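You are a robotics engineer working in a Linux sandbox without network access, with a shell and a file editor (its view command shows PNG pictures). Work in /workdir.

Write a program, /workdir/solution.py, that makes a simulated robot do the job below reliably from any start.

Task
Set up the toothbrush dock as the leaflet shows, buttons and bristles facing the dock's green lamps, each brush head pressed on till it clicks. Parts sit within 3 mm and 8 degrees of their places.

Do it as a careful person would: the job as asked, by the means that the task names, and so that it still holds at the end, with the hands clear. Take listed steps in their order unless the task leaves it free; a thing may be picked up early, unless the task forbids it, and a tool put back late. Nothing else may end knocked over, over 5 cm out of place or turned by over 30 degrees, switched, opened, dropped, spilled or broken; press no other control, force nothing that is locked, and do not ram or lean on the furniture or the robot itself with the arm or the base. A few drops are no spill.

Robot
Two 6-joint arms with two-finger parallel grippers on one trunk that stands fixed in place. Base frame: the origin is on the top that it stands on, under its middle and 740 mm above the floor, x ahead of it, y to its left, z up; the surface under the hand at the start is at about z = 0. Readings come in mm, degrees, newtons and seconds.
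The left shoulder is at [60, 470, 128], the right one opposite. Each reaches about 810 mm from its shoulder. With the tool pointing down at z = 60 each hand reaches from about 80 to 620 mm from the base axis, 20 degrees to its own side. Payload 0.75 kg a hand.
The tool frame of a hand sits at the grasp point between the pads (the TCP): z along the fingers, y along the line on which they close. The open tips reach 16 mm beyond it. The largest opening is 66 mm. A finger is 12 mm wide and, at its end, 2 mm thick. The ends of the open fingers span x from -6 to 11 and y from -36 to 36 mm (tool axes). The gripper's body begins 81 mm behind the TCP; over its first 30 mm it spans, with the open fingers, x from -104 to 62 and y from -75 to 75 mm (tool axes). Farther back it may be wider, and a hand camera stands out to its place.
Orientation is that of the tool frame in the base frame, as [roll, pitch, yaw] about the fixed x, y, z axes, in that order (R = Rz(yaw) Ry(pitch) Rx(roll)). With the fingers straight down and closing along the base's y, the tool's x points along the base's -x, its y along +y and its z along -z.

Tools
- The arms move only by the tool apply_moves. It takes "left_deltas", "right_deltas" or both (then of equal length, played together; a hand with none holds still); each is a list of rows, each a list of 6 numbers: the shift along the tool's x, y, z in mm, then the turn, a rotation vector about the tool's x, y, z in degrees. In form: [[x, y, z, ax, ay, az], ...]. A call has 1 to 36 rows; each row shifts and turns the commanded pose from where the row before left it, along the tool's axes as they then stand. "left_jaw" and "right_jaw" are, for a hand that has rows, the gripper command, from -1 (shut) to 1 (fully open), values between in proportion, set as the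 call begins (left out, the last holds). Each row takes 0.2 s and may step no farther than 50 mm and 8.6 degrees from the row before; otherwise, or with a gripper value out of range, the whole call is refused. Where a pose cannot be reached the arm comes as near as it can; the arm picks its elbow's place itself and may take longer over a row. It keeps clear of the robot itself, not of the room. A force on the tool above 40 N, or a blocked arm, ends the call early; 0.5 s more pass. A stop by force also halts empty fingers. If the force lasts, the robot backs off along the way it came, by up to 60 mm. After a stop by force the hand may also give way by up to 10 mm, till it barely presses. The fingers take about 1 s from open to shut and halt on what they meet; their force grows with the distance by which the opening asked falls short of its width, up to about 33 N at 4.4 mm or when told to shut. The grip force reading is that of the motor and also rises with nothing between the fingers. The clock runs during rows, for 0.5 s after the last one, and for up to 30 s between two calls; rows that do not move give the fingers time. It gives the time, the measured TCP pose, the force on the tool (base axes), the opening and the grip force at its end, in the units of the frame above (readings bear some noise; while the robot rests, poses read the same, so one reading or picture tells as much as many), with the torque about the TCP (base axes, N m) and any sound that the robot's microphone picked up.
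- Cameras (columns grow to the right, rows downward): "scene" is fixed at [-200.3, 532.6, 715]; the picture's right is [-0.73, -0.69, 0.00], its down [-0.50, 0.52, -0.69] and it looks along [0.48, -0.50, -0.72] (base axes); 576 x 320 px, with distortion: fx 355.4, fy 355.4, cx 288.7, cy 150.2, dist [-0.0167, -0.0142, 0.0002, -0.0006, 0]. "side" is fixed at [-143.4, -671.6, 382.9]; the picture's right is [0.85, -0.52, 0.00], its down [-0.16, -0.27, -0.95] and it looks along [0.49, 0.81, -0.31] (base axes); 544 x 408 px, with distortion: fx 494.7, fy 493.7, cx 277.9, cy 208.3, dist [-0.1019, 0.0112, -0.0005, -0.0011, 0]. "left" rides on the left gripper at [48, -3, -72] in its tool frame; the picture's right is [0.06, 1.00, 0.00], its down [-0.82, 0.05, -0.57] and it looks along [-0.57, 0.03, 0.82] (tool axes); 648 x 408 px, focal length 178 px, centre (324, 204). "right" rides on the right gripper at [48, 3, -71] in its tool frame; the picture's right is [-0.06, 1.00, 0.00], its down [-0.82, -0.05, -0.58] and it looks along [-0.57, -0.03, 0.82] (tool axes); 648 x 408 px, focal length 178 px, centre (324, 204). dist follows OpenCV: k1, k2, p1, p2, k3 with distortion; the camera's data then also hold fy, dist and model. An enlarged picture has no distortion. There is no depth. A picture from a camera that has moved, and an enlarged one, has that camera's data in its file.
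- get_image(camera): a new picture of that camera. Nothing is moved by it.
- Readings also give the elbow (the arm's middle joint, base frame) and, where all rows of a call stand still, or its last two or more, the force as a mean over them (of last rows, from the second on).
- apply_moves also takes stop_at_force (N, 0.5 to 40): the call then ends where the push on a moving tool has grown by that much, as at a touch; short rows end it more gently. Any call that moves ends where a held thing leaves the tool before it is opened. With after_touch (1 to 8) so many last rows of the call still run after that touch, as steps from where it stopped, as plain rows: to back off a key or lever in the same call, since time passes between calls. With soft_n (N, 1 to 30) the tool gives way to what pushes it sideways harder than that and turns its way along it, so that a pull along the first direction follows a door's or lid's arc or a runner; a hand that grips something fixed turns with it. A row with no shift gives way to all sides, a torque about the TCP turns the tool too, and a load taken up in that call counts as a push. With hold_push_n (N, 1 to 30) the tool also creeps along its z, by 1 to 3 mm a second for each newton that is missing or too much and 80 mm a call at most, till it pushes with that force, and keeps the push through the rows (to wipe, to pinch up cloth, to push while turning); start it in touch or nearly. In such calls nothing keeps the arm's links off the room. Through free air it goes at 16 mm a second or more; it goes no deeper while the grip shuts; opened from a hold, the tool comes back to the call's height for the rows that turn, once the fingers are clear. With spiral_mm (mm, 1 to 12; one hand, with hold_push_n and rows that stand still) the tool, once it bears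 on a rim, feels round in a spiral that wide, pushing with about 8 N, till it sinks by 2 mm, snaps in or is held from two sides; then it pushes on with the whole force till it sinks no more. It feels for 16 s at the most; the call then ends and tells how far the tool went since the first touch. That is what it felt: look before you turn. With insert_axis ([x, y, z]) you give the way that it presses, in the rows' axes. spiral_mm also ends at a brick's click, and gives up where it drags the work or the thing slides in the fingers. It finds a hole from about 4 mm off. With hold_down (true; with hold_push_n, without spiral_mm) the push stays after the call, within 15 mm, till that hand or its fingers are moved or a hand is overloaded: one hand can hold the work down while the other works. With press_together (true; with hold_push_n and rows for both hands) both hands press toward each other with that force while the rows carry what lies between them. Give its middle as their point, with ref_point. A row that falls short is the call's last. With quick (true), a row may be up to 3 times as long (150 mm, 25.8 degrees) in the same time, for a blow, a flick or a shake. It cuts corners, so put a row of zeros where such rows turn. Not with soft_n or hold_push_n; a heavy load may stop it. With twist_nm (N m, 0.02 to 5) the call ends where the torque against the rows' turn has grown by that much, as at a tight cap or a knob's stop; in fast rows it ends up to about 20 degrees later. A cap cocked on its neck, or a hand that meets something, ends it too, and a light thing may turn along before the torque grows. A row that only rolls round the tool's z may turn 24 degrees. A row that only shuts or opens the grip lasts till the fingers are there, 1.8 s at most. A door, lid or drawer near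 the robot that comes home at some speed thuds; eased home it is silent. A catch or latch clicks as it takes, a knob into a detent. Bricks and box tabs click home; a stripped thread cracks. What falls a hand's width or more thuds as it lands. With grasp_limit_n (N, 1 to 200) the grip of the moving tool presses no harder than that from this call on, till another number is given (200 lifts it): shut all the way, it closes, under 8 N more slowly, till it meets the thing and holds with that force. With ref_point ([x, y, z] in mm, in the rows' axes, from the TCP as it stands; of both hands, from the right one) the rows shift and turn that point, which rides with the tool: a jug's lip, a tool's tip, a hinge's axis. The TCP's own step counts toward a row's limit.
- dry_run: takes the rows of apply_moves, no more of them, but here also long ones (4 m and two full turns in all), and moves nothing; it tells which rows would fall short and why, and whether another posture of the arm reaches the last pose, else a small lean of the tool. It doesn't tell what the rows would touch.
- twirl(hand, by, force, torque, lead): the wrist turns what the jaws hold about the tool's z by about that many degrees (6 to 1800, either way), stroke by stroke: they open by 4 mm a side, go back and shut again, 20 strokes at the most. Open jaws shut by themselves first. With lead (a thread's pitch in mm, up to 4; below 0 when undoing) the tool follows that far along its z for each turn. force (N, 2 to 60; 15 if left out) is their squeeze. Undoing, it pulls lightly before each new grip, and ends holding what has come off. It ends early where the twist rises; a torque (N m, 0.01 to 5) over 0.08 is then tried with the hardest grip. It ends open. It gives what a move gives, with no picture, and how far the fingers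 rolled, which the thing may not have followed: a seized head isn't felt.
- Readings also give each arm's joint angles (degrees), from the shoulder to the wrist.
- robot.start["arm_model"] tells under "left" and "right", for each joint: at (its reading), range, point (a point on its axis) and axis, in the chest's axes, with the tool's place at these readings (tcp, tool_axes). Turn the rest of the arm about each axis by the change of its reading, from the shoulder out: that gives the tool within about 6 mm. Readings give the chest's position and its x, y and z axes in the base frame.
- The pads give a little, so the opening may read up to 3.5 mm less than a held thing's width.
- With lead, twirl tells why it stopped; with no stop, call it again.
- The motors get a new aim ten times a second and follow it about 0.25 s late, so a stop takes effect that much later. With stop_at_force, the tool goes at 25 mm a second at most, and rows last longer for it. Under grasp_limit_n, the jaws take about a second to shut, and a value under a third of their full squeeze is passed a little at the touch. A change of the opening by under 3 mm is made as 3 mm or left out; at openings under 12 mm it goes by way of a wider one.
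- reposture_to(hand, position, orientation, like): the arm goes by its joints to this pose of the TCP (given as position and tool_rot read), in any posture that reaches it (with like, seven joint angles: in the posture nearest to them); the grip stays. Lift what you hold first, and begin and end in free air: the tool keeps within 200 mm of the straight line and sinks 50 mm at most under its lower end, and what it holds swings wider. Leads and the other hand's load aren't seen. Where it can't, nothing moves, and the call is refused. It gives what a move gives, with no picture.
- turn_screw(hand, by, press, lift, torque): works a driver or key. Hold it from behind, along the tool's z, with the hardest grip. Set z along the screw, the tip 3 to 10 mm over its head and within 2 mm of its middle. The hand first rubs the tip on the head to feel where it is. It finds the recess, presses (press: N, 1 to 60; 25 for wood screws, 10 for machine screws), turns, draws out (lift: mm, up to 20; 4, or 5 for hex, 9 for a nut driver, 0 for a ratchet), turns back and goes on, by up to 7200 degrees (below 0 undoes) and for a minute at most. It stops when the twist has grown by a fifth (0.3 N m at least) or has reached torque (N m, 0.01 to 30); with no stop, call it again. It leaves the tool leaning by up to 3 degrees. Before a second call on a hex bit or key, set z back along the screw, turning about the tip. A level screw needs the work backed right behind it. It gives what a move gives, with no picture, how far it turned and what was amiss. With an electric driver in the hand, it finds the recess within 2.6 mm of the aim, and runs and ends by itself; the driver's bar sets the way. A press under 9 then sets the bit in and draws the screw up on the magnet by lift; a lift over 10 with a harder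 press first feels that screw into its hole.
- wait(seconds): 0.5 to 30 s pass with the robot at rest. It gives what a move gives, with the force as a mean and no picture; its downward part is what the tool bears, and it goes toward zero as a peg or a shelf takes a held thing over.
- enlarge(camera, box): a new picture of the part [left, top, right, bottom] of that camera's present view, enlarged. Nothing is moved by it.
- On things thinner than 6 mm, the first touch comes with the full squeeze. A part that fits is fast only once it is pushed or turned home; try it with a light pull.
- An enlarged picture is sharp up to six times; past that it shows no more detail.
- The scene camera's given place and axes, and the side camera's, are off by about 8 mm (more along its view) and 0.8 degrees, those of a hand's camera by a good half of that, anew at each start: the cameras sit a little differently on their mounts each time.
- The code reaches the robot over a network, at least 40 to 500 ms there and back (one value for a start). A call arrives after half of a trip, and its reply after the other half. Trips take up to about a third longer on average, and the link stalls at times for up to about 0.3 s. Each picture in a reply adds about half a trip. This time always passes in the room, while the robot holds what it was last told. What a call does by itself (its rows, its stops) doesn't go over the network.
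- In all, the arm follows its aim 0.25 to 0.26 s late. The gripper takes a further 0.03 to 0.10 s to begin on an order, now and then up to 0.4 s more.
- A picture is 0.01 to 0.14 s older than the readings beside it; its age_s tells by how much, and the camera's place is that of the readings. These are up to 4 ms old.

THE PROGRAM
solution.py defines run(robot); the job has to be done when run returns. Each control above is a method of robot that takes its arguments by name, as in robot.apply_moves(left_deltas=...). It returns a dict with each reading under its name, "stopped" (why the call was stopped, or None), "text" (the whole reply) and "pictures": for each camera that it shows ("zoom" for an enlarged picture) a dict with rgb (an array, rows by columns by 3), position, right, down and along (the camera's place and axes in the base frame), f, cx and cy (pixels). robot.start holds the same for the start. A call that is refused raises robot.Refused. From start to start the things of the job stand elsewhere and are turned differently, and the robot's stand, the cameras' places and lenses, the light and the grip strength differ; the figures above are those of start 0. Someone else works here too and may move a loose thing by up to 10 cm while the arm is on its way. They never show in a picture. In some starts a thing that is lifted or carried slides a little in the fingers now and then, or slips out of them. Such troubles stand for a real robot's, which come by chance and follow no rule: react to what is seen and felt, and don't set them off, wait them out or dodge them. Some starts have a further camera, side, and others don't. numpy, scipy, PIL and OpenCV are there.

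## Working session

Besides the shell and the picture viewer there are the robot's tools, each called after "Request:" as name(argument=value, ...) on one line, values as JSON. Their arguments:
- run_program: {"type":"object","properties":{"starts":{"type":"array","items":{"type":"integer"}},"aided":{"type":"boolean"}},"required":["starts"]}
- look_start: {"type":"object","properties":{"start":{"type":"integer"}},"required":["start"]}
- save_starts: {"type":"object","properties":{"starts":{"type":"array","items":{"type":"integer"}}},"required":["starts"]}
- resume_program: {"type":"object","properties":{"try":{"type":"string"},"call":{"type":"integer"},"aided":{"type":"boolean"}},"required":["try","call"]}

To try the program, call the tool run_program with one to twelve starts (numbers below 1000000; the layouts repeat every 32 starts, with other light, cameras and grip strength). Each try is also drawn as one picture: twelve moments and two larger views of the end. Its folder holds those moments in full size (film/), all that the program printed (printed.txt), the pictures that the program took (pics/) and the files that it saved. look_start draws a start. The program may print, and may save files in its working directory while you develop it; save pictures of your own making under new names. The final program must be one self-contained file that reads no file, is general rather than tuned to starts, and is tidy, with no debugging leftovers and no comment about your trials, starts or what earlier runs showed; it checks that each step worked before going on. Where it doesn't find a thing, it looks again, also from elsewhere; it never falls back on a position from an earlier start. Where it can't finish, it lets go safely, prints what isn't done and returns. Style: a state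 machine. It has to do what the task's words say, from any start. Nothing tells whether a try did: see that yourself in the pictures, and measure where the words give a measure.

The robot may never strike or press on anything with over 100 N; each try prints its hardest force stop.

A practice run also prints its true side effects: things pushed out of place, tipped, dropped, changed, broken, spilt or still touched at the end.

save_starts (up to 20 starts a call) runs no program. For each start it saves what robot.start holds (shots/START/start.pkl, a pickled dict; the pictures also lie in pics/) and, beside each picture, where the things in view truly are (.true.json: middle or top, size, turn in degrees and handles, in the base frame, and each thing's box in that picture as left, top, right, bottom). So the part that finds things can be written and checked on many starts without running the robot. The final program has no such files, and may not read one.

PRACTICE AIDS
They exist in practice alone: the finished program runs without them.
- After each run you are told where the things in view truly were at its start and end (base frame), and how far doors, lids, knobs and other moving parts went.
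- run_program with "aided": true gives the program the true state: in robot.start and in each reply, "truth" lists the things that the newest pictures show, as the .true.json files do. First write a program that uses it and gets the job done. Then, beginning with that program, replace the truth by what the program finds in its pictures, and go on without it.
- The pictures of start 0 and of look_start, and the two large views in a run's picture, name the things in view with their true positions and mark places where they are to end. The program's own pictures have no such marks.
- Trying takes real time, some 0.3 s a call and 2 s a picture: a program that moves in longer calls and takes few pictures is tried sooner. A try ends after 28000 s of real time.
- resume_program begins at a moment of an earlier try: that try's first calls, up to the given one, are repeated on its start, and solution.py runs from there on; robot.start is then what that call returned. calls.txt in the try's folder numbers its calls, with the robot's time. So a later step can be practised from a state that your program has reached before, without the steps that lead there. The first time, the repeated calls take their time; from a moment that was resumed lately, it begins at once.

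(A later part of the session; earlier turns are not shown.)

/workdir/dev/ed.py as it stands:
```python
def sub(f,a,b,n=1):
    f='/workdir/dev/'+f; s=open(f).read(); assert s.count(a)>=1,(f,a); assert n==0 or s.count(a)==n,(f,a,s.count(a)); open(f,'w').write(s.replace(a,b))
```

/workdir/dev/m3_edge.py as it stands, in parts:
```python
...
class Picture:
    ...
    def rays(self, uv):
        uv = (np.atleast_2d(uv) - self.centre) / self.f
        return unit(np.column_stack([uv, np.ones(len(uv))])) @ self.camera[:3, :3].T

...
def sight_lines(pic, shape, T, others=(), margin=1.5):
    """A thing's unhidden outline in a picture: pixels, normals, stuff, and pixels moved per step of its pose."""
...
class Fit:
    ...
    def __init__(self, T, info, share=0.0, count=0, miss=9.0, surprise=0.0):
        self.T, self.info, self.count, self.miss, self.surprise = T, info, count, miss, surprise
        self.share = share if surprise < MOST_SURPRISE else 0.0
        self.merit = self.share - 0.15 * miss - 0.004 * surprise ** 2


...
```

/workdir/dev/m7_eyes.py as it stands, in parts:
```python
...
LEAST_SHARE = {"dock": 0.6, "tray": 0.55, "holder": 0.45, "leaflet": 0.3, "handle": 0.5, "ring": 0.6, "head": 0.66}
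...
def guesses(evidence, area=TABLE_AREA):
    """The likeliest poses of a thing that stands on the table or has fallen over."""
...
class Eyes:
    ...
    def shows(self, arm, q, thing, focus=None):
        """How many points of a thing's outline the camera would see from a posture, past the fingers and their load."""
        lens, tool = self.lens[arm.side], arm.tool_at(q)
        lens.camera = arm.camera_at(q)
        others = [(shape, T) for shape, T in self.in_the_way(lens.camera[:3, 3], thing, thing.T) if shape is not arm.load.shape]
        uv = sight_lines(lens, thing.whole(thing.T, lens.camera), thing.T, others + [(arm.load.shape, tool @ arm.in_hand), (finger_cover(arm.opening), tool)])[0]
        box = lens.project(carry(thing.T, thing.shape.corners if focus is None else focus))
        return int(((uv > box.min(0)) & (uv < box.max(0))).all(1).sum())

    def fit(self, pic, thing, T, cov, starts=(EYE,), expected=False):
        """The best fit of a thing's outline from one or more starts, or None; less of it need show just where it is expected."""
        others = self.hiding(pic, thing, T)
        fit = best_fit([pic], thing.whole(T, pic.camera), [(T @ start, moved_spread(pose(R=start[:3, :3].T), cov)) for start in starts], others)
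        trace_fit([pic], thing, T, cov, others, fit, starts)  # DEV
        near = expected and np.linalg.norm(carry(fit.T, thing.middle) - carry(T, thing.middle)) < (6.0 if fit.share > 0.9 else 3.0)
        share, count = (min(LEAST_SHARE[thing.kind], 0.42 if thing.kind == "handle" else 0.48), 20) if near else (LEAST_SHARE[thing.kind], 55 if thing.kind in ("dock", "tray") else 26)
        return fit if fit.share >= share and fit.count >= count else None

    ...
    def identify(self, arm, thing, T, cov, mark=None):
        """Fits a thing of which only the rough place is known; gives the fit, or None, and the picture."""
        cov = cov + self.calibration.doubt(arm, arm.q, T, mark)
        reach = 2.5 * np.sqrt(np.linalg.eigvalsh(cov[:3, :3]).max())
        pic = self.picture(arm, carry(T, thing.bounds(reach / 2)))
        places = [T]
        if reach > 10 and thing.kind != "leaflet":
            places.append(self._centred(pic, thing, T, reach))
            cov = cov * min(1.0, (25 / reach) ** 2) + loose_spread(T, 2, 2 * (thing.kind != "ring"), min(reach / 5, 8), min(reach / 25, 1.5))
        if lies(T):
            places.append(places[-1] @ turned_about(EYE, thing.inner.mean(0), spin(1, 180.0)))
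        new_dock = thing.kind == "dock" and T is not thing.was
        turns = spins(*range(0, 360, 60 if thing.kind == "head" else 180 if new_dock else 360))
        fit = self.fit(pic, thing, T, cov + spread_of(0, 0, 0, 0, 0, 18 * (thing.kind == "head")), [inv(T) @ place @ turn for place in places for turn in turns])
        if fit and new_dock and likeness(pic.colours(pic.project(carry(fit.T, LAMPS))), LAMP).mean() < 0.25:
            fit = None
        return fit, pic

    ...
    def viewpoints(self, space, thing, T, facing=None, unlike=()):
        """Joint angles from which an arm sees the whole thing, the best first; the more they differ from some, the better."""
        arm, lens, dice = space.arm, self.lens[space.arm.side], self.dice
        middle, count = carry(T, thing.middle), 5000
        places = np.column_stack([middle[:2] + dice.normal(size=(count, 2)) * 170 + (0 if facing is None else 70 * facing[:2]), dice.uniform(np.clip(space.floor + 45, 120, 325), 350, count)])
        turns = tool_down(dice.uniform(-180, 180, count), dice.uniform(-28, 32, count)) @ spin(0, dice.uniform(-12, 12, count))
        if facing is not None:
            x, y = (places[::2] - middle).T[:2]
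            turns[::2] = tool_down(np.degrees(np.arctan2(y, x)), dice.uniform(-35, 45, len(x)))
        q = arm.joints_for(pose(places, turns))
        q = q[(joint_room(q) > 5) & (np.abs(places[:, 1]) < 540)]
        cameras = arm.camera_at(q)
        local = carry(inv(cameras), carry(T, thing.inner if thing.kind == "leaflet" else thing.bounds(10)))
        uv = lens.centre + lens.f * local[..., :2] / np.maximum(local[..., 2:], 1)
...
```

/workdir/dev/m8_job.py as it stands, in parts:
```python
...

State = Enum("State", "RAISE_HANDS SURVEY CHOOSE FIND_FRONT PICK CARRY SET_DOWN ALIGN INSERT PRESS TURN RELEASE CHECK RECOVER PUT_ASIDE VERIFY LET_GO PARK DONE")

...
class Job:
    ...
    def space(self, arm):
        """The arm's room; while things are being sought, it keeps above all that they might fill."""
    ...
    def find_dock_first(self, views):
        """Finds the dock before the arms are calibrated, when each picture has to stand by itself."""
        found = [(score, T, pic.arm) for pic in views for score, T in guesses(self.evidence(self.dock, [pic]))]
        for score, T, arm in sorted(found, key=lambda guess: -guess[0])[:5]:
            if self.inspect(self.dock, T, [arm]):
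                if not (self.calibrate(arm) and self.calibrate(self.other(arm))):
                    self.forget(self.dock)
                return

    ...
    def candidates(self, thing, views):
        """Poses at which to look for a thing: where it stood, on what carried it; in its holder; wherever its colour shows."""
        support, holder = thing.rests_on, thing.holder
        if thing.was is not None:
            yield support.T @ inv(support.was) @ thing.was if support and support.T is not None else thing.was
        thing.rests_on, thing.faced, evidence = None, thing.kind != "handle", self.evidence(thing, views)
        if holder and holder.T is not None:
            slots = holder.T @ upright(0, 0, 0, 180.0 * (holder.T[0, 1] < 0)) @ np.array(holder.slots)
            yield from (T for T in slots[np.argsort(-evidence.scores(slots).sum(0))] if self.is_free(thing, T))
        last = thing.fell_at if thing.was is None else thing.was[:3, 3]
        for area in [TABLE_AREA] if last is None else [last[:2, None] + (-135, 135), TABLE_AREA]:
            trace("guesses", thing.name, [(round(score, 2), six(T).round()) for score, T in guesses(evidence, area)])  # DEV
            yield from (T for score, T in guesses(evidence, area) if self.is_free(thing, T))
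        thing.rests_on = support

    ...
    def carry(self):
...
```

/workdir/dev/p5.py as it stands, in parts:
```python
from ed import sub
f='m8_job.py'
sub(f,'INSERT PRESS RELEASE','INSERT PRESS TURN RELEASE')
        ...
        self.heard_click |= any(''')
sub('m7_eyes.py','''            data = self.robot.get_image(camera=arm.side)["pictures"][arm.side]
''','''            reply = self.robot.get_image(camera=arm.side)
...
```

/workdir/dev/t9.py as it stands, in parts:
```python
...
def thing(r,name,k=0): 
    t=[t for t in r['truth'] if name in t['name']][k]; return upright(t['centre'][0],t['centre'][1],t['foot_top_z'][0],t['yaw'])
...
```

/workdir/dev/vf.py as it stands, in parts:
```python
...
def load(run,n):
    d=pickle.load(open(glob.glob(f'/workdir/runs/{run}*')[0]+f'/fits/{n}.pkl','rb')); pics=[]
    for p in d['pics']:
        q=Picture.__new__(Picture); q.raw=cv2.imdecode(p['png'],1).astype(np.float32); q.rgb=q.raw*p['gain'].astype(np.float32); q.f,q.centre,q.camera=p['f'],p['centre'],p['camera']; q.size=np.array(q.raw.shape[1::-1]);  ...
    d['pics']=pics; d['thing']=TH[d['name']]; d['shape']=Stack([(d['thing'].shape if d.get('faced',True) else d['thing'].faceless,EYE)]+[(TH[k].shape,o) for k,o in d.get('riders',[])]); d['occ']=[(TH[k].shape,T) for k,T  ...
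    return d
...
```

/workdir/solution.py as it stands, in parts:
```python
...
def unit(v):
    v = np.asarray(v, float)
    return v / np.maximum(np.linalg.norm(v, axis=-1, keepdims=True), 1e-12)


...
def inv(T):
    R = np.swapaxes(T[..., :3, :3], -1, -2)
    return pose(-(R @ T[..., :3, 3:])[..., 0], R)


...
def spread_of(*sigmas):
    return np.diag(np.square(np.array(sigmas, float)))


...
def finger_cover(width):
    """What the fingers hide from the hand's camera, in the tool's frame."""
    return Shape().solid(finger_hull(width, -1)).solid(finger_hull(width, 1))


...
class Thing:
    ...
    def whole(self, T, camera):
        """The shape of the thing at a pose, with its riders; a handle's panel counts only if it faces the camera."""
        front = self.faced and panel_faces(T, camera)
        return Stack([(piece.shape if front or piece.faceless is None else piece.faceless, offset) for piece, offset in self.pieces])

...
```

```bash
cd /workdir/dev; cat m6_space.py
```

```text
from m5_arm import *  # BUILD-DROP
from scipy.sparse.csgraph import dijkstra  # BUILD-TOP
# ---------------------------------------------------------------- free space and ways through it

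FINGER_LEVELS = (2.0, 10.0, 20.0, 32.0, 46.0, 62.0, 80.0)   # mm from the tips
TIP_BALLS = 12
HAND_BALLS = np.array([(x, y, -97, 17) for x in (-10, 10) for y in (-59, -35, -12, 12, 35, 59)] + [(-36, y, -98, 18) for y in (-14, 14)]
                      + [(52, 0, -81, 20), (-58, 0, -108, 23), (-78, 0, -123, 29), (-45, 0, -132, 20), (0, 0, -135, 34), (0, 0, -172, 36), (0, 0, -205, 40)], float)
JOINT_COST = np.array([1.0, 1.0, 0.8, 0.4, 0.4, 0.3])
FAR = 60.0


def hand_balls(opening):
    """Balls that fill the hand, in the tool's frame; those of the fingertips come first."""
    balls = []
    for up in FINGER_LEVELS:
        radius = min(0.9 + 0.175 * up, 12.5)
        for x in np.linspace(-1.4 - 0.36 * min(up, 66) + radius, 8.6 + 0.2 * min(up, 66) - radius, 3):
            balls += [(x, s * (opening / 2 + 0.1 * up + radius), 16 - up, radius) for s in (-1, 1)]
    return np.vstack([balls, HAND_BALLS])


def link_points(arm, q):
    """Shoulder, elbow and wrist."""
    return carry(arm.base, chain(arm.side, arm.bent(q))[1][..., 1:4, :])


def arm_rods(arm):
    """Rods that fill an arm: foot, turret, upper arm, forearm and hand."""
    shoulder, elbow, wrist = link_points(arm, arm.goal)
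    foot, hand = shoulder * (1, 1, 0), carry(arm.tool_at(arm.goal), (0, 0, -50))
    return [(foot, foot + 45 * UP, 112), (foot, shoulder, 65), (shoulder, elbow, 55), (elbow, wrist, 50), (wrist, hand, 95)]


def wall_behind(leaflet, T):
    """A box for the wall, which may begin right behind the leaflet."""
    return pose((carry(T, leaflet.shape.corners)[:, 0].max() + 500, 0, 0)), np.array([500, 2000, 2000])


class Space:
    """The room that one arm has among the things, the wall and the other arm."""

    def __init__(self, arm, other, placed, floor=0.0):
        self.arm, self.floor = arm, floor
        placed = [(piece, T @ offset) for thing, T in placed for piece, offset in thing.pieces]
        self.boxes = [(inv(T @ place), half) for thing, T in placed for place, half in thing.boxes]
        self.boxes += [(inv(place), half) for place, half in (wall_behind(thing, T) for thing, T in placed if thing.kind == "leaflet")]
        self.rods = [(*carry(T, [a, b]), r) for thing, T in placed for a, b, r in thing.rods]
        self.rods += [(a, b, r + 20) for a, b, r in arm_rods(other)] if other else []
        self.own_base = arm_rods(arm)[:2]

    def gaps(self, q, opening, load=np.zeros((0, 4)), tips_may_touch=False):
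        """For each set of joint angles, the gap to the table and to each obstacle."""
        balls = np.vstack([hand_balls(opening), load])
        shoulder, elbow, wrist = np.moveaxis(link_points(self.arm, q), -2, 0)
        links = [elbow + k * (wrist - elbow) for k in (0, 0.2, 0.4, 0.6, 0.8)] + [shoulder + k * (elbow - shoulder) for k in (0.5, 0.75)]
        points = np.concatenate([carry(self.arm.tool_at(q), balls[:, :3]), np.stack(links, 1)], 1)
        radii = np.concatenate([balls[:, 3], (52, 45, 40, 40, 40, 45, 48)])
        heights = (points[..., 2] - radii)[:, TIP_BALLS if tips_may_touch else 0:-2]
        gaps = [heights.min(1) - self.floor] + [self._to_rod(points[:, :-7], radii[:-7], *rod) for rod in self.own_base]
        return np.minimum(np.column_stack(gaps + self._to_obstacles(points, radii)), FAR)

    def room_for(self, points, radii):
        """The least gap between each set of balls and the obstacles."""
        return np.min(self._to_obstacles(points, radii), 0)

    def _to_obstacles(self, points, radii):
        gaps = []
        low, high = points.min((0, 1)) - FAR - 50, points.max((0, 1)) + FAR + 50
        for back, half in self.boxes:
            local = np.abs(carry(back, points)) - half
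            gaps.append((np.sqrt(np.square(np.maximum(local, 0)).sum(-1)) - radii).min(1))
        for a, b, r in self.rods:
            near = (np.minimum(a, b) - r < high).all() and (np.maximum(a, b) + r > low).all()
            gaps.append(self._to_rod(points, radii, a, b, r) if near else np.full(len(points), FAR))
        return gaps

    @staticmethod
    def _to_rod(points, radii, a, b, r):
        d = points - a
        along = d @ (b - a)
        share = np.clip(along / ((b - a) @ (b - a)), 0, 1)
        square = np.einsum("ijk,ijk->ij", d, d) - 2 * share * along + share ** 2 * ((b - a) @ (b - a))
        return (np.sqrt(np.maximum(square, 0)) - r - radii).min(1)

    def route(self, start, end, opening, load=np.zeros((0, 4))):
        """A list of joint angles that leads from start to end, as wide of everything as it can, or None."""
        nodes = np.vstack([start, end, self._by_ways(start, end)])
        room = self.gaps(nodes, opening, load)
        for margin in (30.0, 18.0, 10.0):
            keep = room.min(1) >= margin
            keep[:2] = True
            path = self._search(nodes[keep], room[:2], margin, opening, load)
            if path is not None:
                return path
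        return None

    def _by_ways(self, start, end):
        shares, rises, outwards = mesh((0, 0.2, 0.5, 0.8, 1), (25, 70, 130, 200), (-130, -60, 0, 70))
        tools = self.arm.tool_at(start + shares[:, None] * (end - start))
        radial = unit((tools[:, :3, 3] - SHOULDER[self.arm.side]) * (1, 1, 0))
        regular = self.arm.joints_for(shifted(tools, rises[:, None] * UP + outwards[:, None] * radial))
        dice = np.random.default_rng(0)
        mixed = start + dice.random((90, 6)) * (end - start) + dice.normal(size=(90, 6)) * (10, 14, 18, 6, 12, 20) - (0, 12, 8, 0, 0, 0)
        nodes = np.vstack([regular, mixed])
        nodes = nodes[joint_room(nodes) > 0.5]
        leans = self.arm.tool_at(np.vstack([start, end, nodes]))[:, 2, 2]
        return nodes[leans[2:] < max(leans[0], leans[1], -0.85) + 0.05]

    def _search(self, nodes, end_room, margin, opening, load):
        cost = np.linalg.norm((nodes[:, None] - nodes[None]) * JOINT_COST, axis=2) + 6.0
        checked = set()
        for _ in range(70):
            total, before = dijkstra(cost, indices=0, return_predecessors=True)
            if not np.isfinite(total[1]):
                return None
            order = [1]
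            while order[0] != 0:
                order.insert(0, before[order[0]])
            for a, b in zip(order, order[1:]):
                if (a, b) not in checked:
                    sweep = np.abs(nodes[b] - nodes[a]) @ (8, 8, 7, 4, 5, 2)
                    shares = np.linspace(0, 1, 3 + int(sweep / 22))
                    needed = margin
                    for node, gone in ((a, shares), (b, 1 - shares)):
                        if node < 2:
                            needed = np.minimum(needed, end_room[node] - 2.5 + 0.06 * sweep * gone[:, None])
                    if (self.gaps(nodes[a] + shares[:, None] * (nodes[b] - nodes[a]), opening, load) < needed).any():
                        cost[a, b] = cost[b, a] = 0
                        break
                    checked.add((a, b))
            else:
                return list(nodes[order[1:]])
        return None


def posture_cost(q):
    """Dislike of joint limits and of a stretched arm; infinite out of reach."""
    room = joint_room(q)
    cost = 3 * ramp(room, 7, 0) ** 2 + 3 * ramp(q[..., 2], 45, 14) ** 2
    return np.where(room > 0.6, cost, np.inf)


# ---------------------------------------------------------------- grasps

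PAD = np.array([3.6, 0.0, 12.0])   # middle of the pads' ends, in the tool's frame
LENS = np.array([48.0, 0.0, -72.0])
TILTS = (0, -10, 10, -20, 20, -28, 28, -35, 35, -41, 41, -47, 47, -52)


class Grasps:
    """Ways to hold a thing: tool poses in its frame, the widths held, the openings to come with, and their drawbacks."""

    def __init__(self, R, points, width, opening, cost):
        self.tools = pose(points - R @ PAD, R)
        self.width, self.opening, self.cost = (np.broadcast_to(v, len(R)).astype(float) for v in (width, opening, cost))

    def __add__(self, other):
        for name in ("tools", "width", "opening", "cost"):
            setattr(self, name, np.concatenate([getattr(self, name), getattr(other, name)]))
        return self


def pads_above(clear, tilt):
    """Height of the pads when the lowest corner of the fingertips is just clear of a level."""
    return clear + (16 - PAD[2]) * np.cos(np.radians(tilt)) + 5 * np.abs(np.sin(np.radians(tilt)))


def grasps_of(thing, T):
    """All grasps worth trying on a thing that lies or stands like this."""
    if thing.kind == "tray":
        return tray_grasps()
    if lies(T):
        return lying_grasps(thing, T)
    heading, tilt = mesh(np.arange(-180, 180, 10), TILTS)
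    R, off_front = tool_down(heading, tilt), np.abs(wrap(heading + 90))
    if thing.kind == "ring":
        pads = np.outer(pads_above(1.8, tilt), UP)
        return Grasps(R, pads, 23.0, 40.0, 0.0) + Grasps(R, pads, 23.0, 28.0, 12.0)
    if thing.kind == "head":
        pads = np.outer(pads_above(14.0, tilt), UP)
        along_bristles = np.abs(unit(pads + R @ (LENS - PAD) - CUP_MIDDLE)[:, 1])   # seen that way, the head doesn't show its turn
        return Grasps(R, pads, 15.0, 36.0, 0.6 * along_bristles + 14 * ramp(along_bristles, 0.55, 0.9))
    over_button = np.abs(off_front - 90) < 49   # there the fingers have to stay above the panel
    cost = 40.0 * over_button + 3.0 * (off_front > 90) + np.abs(np.sin(np.radians(off_front)))
    return Grasps(R, np.outer(pads_above(106.0 + 9 * over_button, tilt), UP), 26.5 - 0.7 * over_button, 44.0, cost)


def lying_grasps(thing, T):
    """Grasps from above on a round part that has fallen over: slanting ones to stand it up, steep ones to move it."""
    turn, tilt, roll = mesh((0, 180), (37, 42, 47, 52, 60, 70, 80, 90, 100, 115, 130), (0, -11, 11, -22, 22))
    height, width = {"handle": (np.where(tilt < 65, 120.0, 75.0), 26.5), "head": (0 * tilt + 20.0, 14.5), "ring": (pads_above(1.8, tilt), 23.0)}[thing.kind]
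    R = tool_down(np.degrees(np.arctan2(-T[2, 1], -T[2, 0])) + turn + roll, np.where(turn == 0, tilt, -tilt))
    opening = width + np.where(roll == 0, 18.0, 10.0)
    depth = np.minimum(0.06 * width, width / 2 - 4.5 - opening / 2 * np.abs(np.sin(np.radians(roll))))   # of the pads, past the axis
    return Grasps(R, np.outer(height, UP) + depth[:, None] * R[:, :, 2] * (1, 1, 0), width, opening, (roll / 7) ** 2)


def laid_flat(thing, down):
    """The pose in which a round thing lies on the table, its middle over the origin, on the side that a direction in its frame points to."""
    R = spin(0, -90.0) @ spin(2, np.degrees(np.arctan2(down[0], down[1])))
    return pose(thing.size[0] / 2 * UP - R @ thing.middle, R)


def tray_grasps():
    x, heading, tilt = mesh((0, -20, 20, -45, 45, -70, 70), (0, 180), TILTS)
    grasps = Grasps(tool_down(heading, tilt), np.column_stack([x, 0 * x, pads_above(3.5, tilt)]), 56.0, FULL_OPENING, (x / 22) ** 2)
    x, y, heading, skew, tilt = mesh((0, -30, 30, -52, 52, -70, 70), (-26.8, 26.8), (0, 180), (0, -18, 18), TILTS)
    grasps += Grasps(tool_down(heading + skew, tilt), np.column_stack([x, y, pads_above(6.0, tilt)]), 2.5, 22.0, 25 + (x / 22) ** 2 + 3 * np.abs(skew))
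    x, heading, tilt = mesh((-84.8, 84.8), (-90, 90), TILTS)
    return grasps + Grasps(tool_down(heading, tilt), np.column_stack([x, 0 * x, pads_above(4.5, tilt)]), 2.5, 20.0, 45.0)


# ---------------------------------------------------------------- choosing arm, grasp and, where needed, a place to put a part down on the way

RISE_OVER = {"tray": 60.0, "handle": 88.0, "ring": 60.0, "head": 88.0}   # lift that clears a part, or takes it clear of its seat
RELAY_COST = 9.0


def likenesses_of(thing):
    """The turns about its axis that leave a thing as it was."""
    return pose(R=spin(2, np.arange(0.0, 360.0, {"ring": 10, "tray": 180}.get(thing.kind, 360))))


def lean_cost(tools):
    return (np.degrees(np.arccos(np.clip(-tools[..., 2, 2], -1, 1))) / 15) ** 2


def reach_cost(arm, tools, rise):
    return posture_cost(arm.joints_for(tools)) + 0.3 * posture_cost(arm.joints_for(shifted(tools, rise * UP))) + lean_cost(tools)


def hand_cost(space, tools, openings, rise):
    """Cost of having the open hand at each of these poses; infinite where it doesn't fit or reach."""
    cost = reach_cost(space.arm, tools, rise)
    for opening in np.unique(openings):
        rows = np.flatnonzero((openings == opening) & np.isfinite(cost))
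        if len(rows):
            gaps = space.gaps(space.arm.joints_for(tools[rows]), opening, tips_may_touch=True)
            cost[rows] += np.where(gaps.min(1) < 1.5, np.inf, (6 * ramp(gaps, 18, 0) ** 3).sum(1))
    return cost


class Plan:
    """One move of a part by one arm: to its seat, or else to a spot on the table."""

    def __init__(self, cost, arm, grasps, k, spot=None):
        self.cost, self.arm, self.spot = cost, arm, spot
        self.tool, self.width, self.opening = grasps.tools[k], grasps.width[k], grasps.opening[k]


class Planner:
    def __init__(self, arms, others, part, seat):
        self.arms, self.others, self.part, self.seat = arms, others, part, seat
        self.rise = RISE_OVER[part.kind]

    def space(self, arm, T):
        return Space(arm, None, self.others + [(self.part, T)])

    def costs_at(self, arm, T, grasps, rows=slice(None)):
        return hand_cost(self.space(arm, T), T @ grasps.tools[rows], grasps.opening[rows], self.rise)

    def seat_costs(self, arm, grasps):
        """For each grasp, the cost at the seat, with the part turned in the best of the ways that look alike."""
        if self.seat is None:
            return grasps.cost
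        cost = self.costs_at(arm, self.seat, grasps) + grasps.cost
        keys = [list(zip(map(np.ndarray.tobytes, (turn @ grasps.tools).round(3) + 0.0), grasps.opening)) for turn in likenesses_of(self.part)]
        known = dict(zip(keys[0], cost))
        return np.min([[known.get(key, np.inf) for key in twins] for twins in keys], 0)

    def best(self, barred=(), aside=False):
        """The cheapest plan, or None, to the seat or else just aside; barred lists (arm, tool pose in the part's frame) that did not work."""
        grasps, picks, plans = grasps_of(self.part, self.part.T), {}, []
        for arm in self.arms:
            picks[arm] = self.costs_at(arm, self.part.T, grasps) + 0.3 * grasps.cost
            for tool in [tool for who, tool in barred if who is arm]:
                picks[arm] += 20.0 * (np.abs(grasps.tools - tool)[:, :3, :3].max((1, 2)) < 0.3)
            if np.isfinite(picks[arm]).any():
                total = picks[arm] + (np.inf if aside else self.seat_costs(arm, grasps))
                plans.append(Plan(total.min(), arm, grasps, total.argmin()))
        least = min(cost.min() for cost in picks.values())
        if plans and min(plan.cost for plan in plans) > least + RELAY_COST:
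            standing = grasps_of(self.part, EYE)
            seats = {arm: self.seat_costs(arm, standing) + 0.3 * standing.cost for arm in self.arms}
            plans += self.relays(grasps, picks, EYE, standing, seats)
            if lies(self.part.T) and self.part.kind != "ring":
                then = min(cost.min() for cost in seats.values()) + RELAY_COST + lean_cost(grasps.tools)
                plans += self.relays(grasps, picks, laid_flat(self.part, -self.part.T[2, :3]), grasps, dict.fromkeys(self.arms, then))
        return min((plan for plan in plans if np.isfinite(plan.cost)), key=lambda plan: plan.cost, default=None)

    def free_spots(self, rest):
        """Poses on the table where the part, in this way of resting, is clear of everything, and how crowded they are."""
        x, y, yaw = mesh(np.arange(100, 470, 35), np.arange(-385, 390, 35), np.arange(0, 360, 360 if self.part.kind == "ring" else 30))
        spots = pose(np.column_stack([x, y, 0 * x]), spin(2, yaw)) @ rest
        room = Space(self.arms[0], None, self.others).room_for(carry(spots, self.part.balls[:, :3]), self.part.balls[:, 3])
        return spots[room > 18], 3 * ramp(room[room > 18], FAR, 18) ** 2

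    def spot_for(self, arm, opening):
        """The best spot for the part as the arm now holds it, upright if that can be done, or None."""
        spot = self._spot_for(arm, opening, EYE)
        if spot is None and self.part.kind != "tray":
            spot = self._spot_for(arm, opening, laid_flat(self.part, arm.in_hand[2, :3]))
        return spot

    def _spot_for(self, arm, opening, rest):
        spots, crowding = self.free_spots(rest)
        tools = spots @ inv(arm.in_hand)
        hope = reach_cost(arm, tools, self.rise) + crowding + np.linalg.norm(spots[:, :3, 3] - self.part.T[:3, 3], axis=1) / 100
        rows = np.argsort(hope)[:25]
        cost = [hope[k] + hand_cost(self.space(arm, spots[k]), tools[k, None], np.array([opening]), self.rise)[0] for k in rows]
        return spots[rows[np.argmin(cost)]] if np.isfinite(cost).any() else None

    def relays(self, grasps, picks, rest, later, later_costs):
        """Plans that put the part down on the way, given each arm's costs of taking it now and of going on with the later grasps."""
        spots, crowding = self.free_spots(rest)
        legs = [[self._leg(arm, held, costs[arm], spots) for arm in self.arms] for held, costs in ((grasps, picks), (later, later_costs))]
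        hope = crowding + sum(np.min([leg[-1] for leg in pair], 0) for pair in legs)
        plans, tried = [], []
        for s in np.argsort(hope):
            if not np.isfinite(hope[s]) or len(tried) > 40 or any(plan.cost < hope[s] + RELAY_COST + 1.5 for plan in plans):
                break
            if sum(np.array_equal(spots[s, :3, 3], place) for place in tried) >= 3:
                continue
            tried.append(spots[s, :3, 3])
            first, second = ([(cost + self.costs_at(arm, spots[s], held, rows), arm, rows) for arm, held, rows, cost, _ in pair if len(rows)] for pair in legs)
            total, arm, rows = min(first, key=lambda leg: leg[0].min())
            plans.append(Plan(total.min() + min(leg[0].min() for leg in second) + crowding[s] + RELAY_COST, arm, grasps, rows[total.argmin()], spots[s]))
        return plans

    def _leg(self, arm, grasps, cost, spots):
        """The most promising grasps for one leg of a relay, and the least that the leg may cost at each spot."""
        rows = np.argsort(cost)[:min(48, np.isfinite(cost).sum())]
        rows = rows[::1 + len(rows) // 25]
        hope = (reach_cost(arm, spots[:, None] @ grasps.tools[rows], self.rise) + cost[rows]).min(1) if len(rows) else np.full(len(spots), np.inf)
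        return arm, grasps, rows, cost[rows], hope
```

```bash
cd /workdir/dev; sed -n 60,187p m1_kin.py
```

```text
def shifted(T, d):
    return pose(T[..., :3, 3] + d, T[..., :3, :3])


def turned_about(T, point, R):
    return pose(point, R) @ pose(-np.asarray(point, float)) @ T


def step_of(v):
    """Pose of a shift (mm) and a rotation vector (degrees)."""
    return pose(v[:3], rot(v[3:6]))


def six(T):
    return np.concatenate([T[..., :3, 3], Rotation.from_matrix(T[..., :3, :3]).as_rotvec(degrees=True)], -1)


def yaw_of(T):
    return np.degrees(np.arctan2(T[1, 0] - T[0, 1], T[0, 0] + T[1, 1]))


def lean_of(T):
    return np.degrees(np.arccos(np.clip(T[2, 2], -1, 1)))


def lies(T):
    return lean_of(T) > 40


def swing(a, b):
    """Shortest rotation that takes direction a to direction b."""
    axis = np.cross(unit(a), unit(b))
    return rot(unit(axis) * np.degrees(np.arctan2(np.linalg.norm(axis), unit(a) @ unit(b))))


def tool_down(heading, tilt=0.0):
    """Fingers down, camera side towards `heading`; a positive tilt swings the fingers to the camera side."""
    return spin(2, heading) @ spin(0, 180.0) @ spin(1, tilt)


def adjoint(T):
    """Carries a small step given in the axes of T into the axes of the frame that T is given in."""
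    R, (x, y, z) = T[:3, :3], T[:3, 3]
    A = np.zeros((6, 6))
    A[:3, :3] = A[3:, 3:] = R
    A[:3, 3:] = np.radians(np.array([[0, -z, y], [z, 0, -x], [-y, x, 0]]) @ R)
    return A


def spread_of(*sigmas):
    return np.diag(np.square(np.array(sigmas, float)))


def moved_spread(T, cov):
    A = adjoint(T)
    return A @ cov @ A.T


def mesh(*axes):
    """All combinations of the values on each axis, one flat array an axis."""
    return [a.ravel() for a in np.meshgrid(*[np.asarray(a, float) for a in axes], indexing="ij")]


# ---------------------------------------------------------------- arm kinematics

SHOULDER = {"left": np.array([60.0, 470.0, 128.0]), "right": np.array([60.0, -470.0, 128.0])}
UPPER_ARM, ELBOW_OFFSET, FOREARM, HAND = 300.0, 59.55, 300.0, 199.7
Q_LOW = np.array([-76.0, -70.0, 14.0, -120.0, 14.0, -172.0])
Q_HIGH = np.array([76.0, 68.0, 160.0, 120.0, 124.0, 172.0])


def chain(side, q):
    """Tool pose, a point on each joint's axis, and the axes, for joint angles in degrees."""
    q = np.asarray(q, float)
    R, p = np.broadcast_to(np.eye(3), q.shape[:-1] + (3, 3)), np.broadcast_to(SHOULDER[side], q.shape[:-1] + (3,))
    points, axes = [], []
    links = ((0, 0, 0), (ELBOW_OFFSET, 0, UPPER_ARM), (0, 0, FOREARM), (0, 0, 0), (0, 0, 0), (0, 0, HAND))
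    for joint, (axis, link) in enumerate(zip((2, 1, 1, 2, 1, 2), links)):
        points.append(p)
        axes.append(R[..., axis])
        R = R @ spin(axis, q[..., joint])
        p = p + R @ np.array(link, float)
    return pose(p, R), np.stack(points, -2), np.stack(axes, -2)


def fk(side, q):
    return chain(side, q)[0]


def jacobian(side, q, point):
    """Shift (mm) and turn (degrees) of a point that rides on the tool, in base axes, per degree of each joint."""
    _, points, axes = chain(side, q)
    return np.vstack([np.radians(np.cross(axes, point - points)).T, axes.T])


def ik(side, T):
    """Joint angles with the elbow up and the wrist bent down; beyond the arm's length, the elbow comes out past its limit."""
    w = T[..., :3, 3] - HAND * T[..., :3, 2] - SHOULDER[side]
    upper = np.hypot(UPPER_ARM, ELBOW_OFFSET)
    span = np.clip(np.linalg.norm(w, axis=-1), 30, upper + FOREARM - 1e-6)
    slope = np.arctan2(np.hypot(w[..., 0], w[..., 1]), w[..., 2])
    first = slope - np.arccos((upper ** 2 + span ** 2 - FOREARM ** 2) / (2 * upper * span))
    second = slope + np.arccos((FOREARM ** 2 + span ** 2 - upper ** 2) / (2 * FOREARM * span))
    turn, lift = np.arctan2(w[..., 1], w[..., 0]), first - np.arctan2(ELBOW_OFFSET, UPPER_ARM)
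    M = spin(1, -np.degrees(second)) @ spin(2, -np.degrees(turn)) @ T[..., :3, :3]
    return np.degrees(np.stack([turn, lift, second - lift, np.arctan2(M[..., 1, 2], M[..., 0, 2]),
                                np.arccos(np.clip(M[..., 2, 2], -1, 1)), np.arctan2(M[..., 2, 1], -M[..., 2, 0])], -1))


def joint_room(q):
    """Degrees left to the nearest working limit of a joint, or till the wrist is too near the turret's axis."""
    lift, fore = np.radians(q[..., 1]), np.radians(q[..., 1] + q[..., 2])
    out = UPPER_ARM * np.sin(lift) + ELBOW_OFFSET * np.cos(lift) + FOREARM * np.sin(fore)
    return np.minimum(np.minimum(q - Q_LOW, Q_HIGH - q).min(-1), (out - 100) / 8)


def weight_torques(side, q):
    """Rough torque (N m) of the arm's own weight about each joint."""
    T, points, axes = chain(side, q)
    torque = np.zeros(np.shape(q))
    for mass, centre, joints in ((0.8, points[..., 1:3, :].mean(-2), 2), (0.7, points[..., 2:4, :].mean(-2), 3),
                                 (0.9, T[..., :3, 3] - 115 * T[..., :3, 2], 6)):
        lever = centre[..., None, :] - points[..., :joints, :]
        torque[..., :joints] += (np.cross(lever, -0.00981 * mass * UP) * axes[..., :joints, :]).sum(-1)
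    return torque
```

```bash
cd /workdir/dev; sed -n 1,58p m3_edge.py; grep -n "\.rays(" m*.py dev_trace.py; grep -n "\.given\|\.zoom" m*.py | head
```

```text
from m2_shape import *  # BUILD-DROP
from scipy.ndimage import gaussian_filter1d  # BUILD-TOP
# ---------------------------------------------------------------- pictures and edge fitting

HUES = {WOOD: (37, 5, 0.28), PINK: (-15, 16, 0.22), TEAL: (178, 16, 0.3), YELLOW: (59, 17, 0.52),   # hue, its range, least vividness
        GREEN: (125, 22, 0.36), ORANGE: (22, 7, 0.62), LAMP: (150, 22, 0.2)}
EDGE_BIAS = 1.9       # pixels; neighbouring edge points err together, so each counts for little
SHAPE_ERROR = 0.12    # mm by which an outline may differ from its model
MOST_SURPRISE = 7.0   # standard deviations by which a fit may lie off its guess


class Picture:
    """A picture, white-balanced, with its camera's pose in whatever frame the things in it are sought."""

    def __init__(self, data):
        self.rgb = self.raw = np.asarray(data["rgb"], np.float32)
        self.f, self.centre = float(data["f"]), np.array([data["cx"], data["cy"]]) - 0.5
        self.size = np.array(self.raw.shape[1::-1])
        u, _, vt = np.linalg.svd(np.column_stack([data["right"], data["down"], data["along"]]))
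        self.given = pose(data["position"], u @ vt)
        self.camera = self.given
        self.arm, self.q, self.opening = None, None, None   # the arm that took it, as it then stood

    def project(self, points):
        c = carry(inv(self.camera), points)
        return self.centre + self.f * c[..., :2] / np.maximum(c[..., 2:], 1.0)

    def rays(self, uv):
        uv = (np.atleast_2d(uv) - self.centre) / self.f
        return unit(np.column_stack([uv, np.ones(len(uv))])) @ self.camera[:3, :3].T

    def at_height(self, uv, z):
        d = self.rays(uv)
        return self.camera[:3, 3] + d * ((z - self.camera[2, 3]) / np.minimum(d[:, 2], -1e-3))[:, None]

    def holds(self, uv, border=2):
        return ((uv > border) & (uv < self.size - 1 - border)).all(-1)

    def colours(self, uv):
        uv = np.asarray(uv, np.float32)
        return cv2.remap(self.rgb, uv[..., 0], uv[..., 1], cv2.INTER_LINEAR, borderMode=cv2.BORDER_REPLICATE)


def saturation(rgb):
    return np.ptp(rgb, axis=-1) / (rgb.max(-1) + 12)


def vividness(rgb):
    """Saturation that stays high where a bright colour is washed out by glare."""
    return np.ptp(rgb, axis=-1) / np.minimum(rgb.max(-1) + 12, 165)


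def hue_match(rgb, stuff):
    r, g, b = np.moveaxis(rgb, -1, 0)
    middle, width, _ = HUES[stuff]
    return ramp(np.abs(wrap(np.degrees(np.arctan2(np.sqrt(3) * (g - b), 2 * r - g - b)) - middle)), width + 8, width)


m3_edge.py:33:        d = self.rays(uv)
m3_edge.py:20:        self.given = pose(data["position"], u @ vt)
m3_edge.py:21:        self.camera = self.given
m5_arm.py:40:        self.mount_readings.append(six(inv(fk(self.side, self.q)) @ pic.given))
m5_arm.py:41:        return ik(self.side, pic.given @ inv(self.mount))
```

```bash
cd /workdir/dev; cat > /tmp/e2.py <<'EOF'
from ed import sub
sub('m3_edge.py','''    def rays(self, uv):
        uv = (np.atleast_2d(uv) - self.centre) / self.f
        return unit(np.column_stack([uv, np.ones(len(uv))])) @ self.camera[:3, :3].T

    def at_height(self, uv, z):
        d = self.rays(uv)
        return self.camera[:3, 3] + d * ((z - self.camera[2, 3]) / np.minimum(d[:, 2], -1e-3))[:, None]

''','')
sub('m3_edge.py','''        self.T, self.info, self.count, self.miss, self.surprise = T, info, count, miss, surprise
''','''        self.T, self.info, self.count, self.miss = T, info, count, miss
        self.surprise = surprise  # DEV
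''')
sub('m8_job.py','''yield from (T for score, T in guesses(evidence, area) if''','''yield from (T for _, T in guesses(evidence, area) if''')
sub('m8_job.py','''State = Enum("State", "RAISE_HANDS SURVEY CHOOSE FIND_FRONT PICK CARRY SET_DOWN ALIGN INSERT PRESS TURN RELEASE CHECK RECOVER PUT_ASIDE VERIFY LET_GO PARK DONE")''',
'''State = Enum("State", "RAISE_HANDS SURVEY CHOOSE FIND_FRONT PICK CARRY SET_DOWN ALIGN INSERT PRESS TURN RELEASE CHECK "
                      "RECOVER PUT_ASIDE VERIFY LET_GO PARK DONE")''')
sub('m6_space.py','''                      + [(52, 0, -81, 20), (-58, 0, -108, 23), (-78, 0, -123, 29), (-45, 0, -132, 20), (0, 0, -135, 34), (0, 0, -172, 36), (0, 0, -205, 40)], float)''',
'''                      + [(52, 0, -81, 20), (-58, 0, -108, 23), (-78, 0, -123, 29), (-45, 0, -132, 20)]
                      + [(0, 0, -135, 34), (0, 0, -172, 36), (0, 0, -205, 40)], float)''')
sub('m7_eyes.py','''        uv = sight_lines(lens, thing.whole(thing.T, lens.camera), thing.T, others + [(arm.load.shape, tool @ arm.in_hand), (finger_cover(arm.opening), tool)])[0]
''','''        others += [(arm.load.shape, tool @ arm.in_hand), (finger_cover(arm.opening), tool)]
        uv = sight_lines(lens, thing.whole(thing.T, lens.camera), thing.T, others)[0]
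''')
sub('m7_eyes.py','''        near = expected and np.linalg.norm(carry(fit.T, thing.middle) - carry(T, thing.middle)) < (6.0 if fit.share > 0.9 else 3.0)
        share, count = (min(LEAST_SHARE[thing.kind], 0.42 if thing.kind == "handle" else 0.48), 20) if near else (LEAST_SHARE[thing.kind], 55 if thing.kind in ("dock", "tray") else 26)
''','''        share, count = LEAST_SHARE[thing.kind], 55 if thing.kind in ("dock", "tray") else 26
        if expected and np.linalg.norm(carry(fit.T, thing.middle) - carry(T, thing.middle)) < (6.0 if fit.share > 0.9 else 3.0):
            share, count = min(share, 0.42 if thing.kind == "handle" else 0.48), 20
''')
sub('m7_eyes.py','''        fit = self.fit(pic, thing, T, cov + spread_of(0, 0, 0, 0, 0, 18 * (thing.kind == "head")), [inv(T) @ place @ turn for place in places for turn in turns])
''','''        starts = [inv(T) @ place @ turn for place in places for turn in turns]
        fit = self.fit(pic, thing, T, cov + spread_of(0, 0, 0, 0, 0, 18 * (thing.kind == "head")), starts)
''')
sub('m7_eyes.py','''        places = np.column_stack([middle[:2] + dice.normal(size=(count, 2)) * 170 + (0 if facing is None else 70 * facing[:2]), dice.uniform(np.clip(space.floor + 45, 120, 325), 350, count)])
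''','''        spots = middle[:2] + dice.normal(size=(count, 2)) * 170 + (0 if facing is None else 70 * facing[:2])
        places = np.column_stack([spots, dice.uniform(np.clip(space.floor + 45, 120, 325), 350, count)])
''')
sub('m8_job.py','''        for score, T, arm in sorted(found,''','''        for _, T, arm in sorted(found,''')
EOF
PYTHONPATH=. python3 /tmp/e2.py; python3 build.py final; python3 /tmp/unused.py; cp /workdir/solution.py /workdir/dev/final_v1.py
```

```text
2449 lines
['__add__']
[]
```

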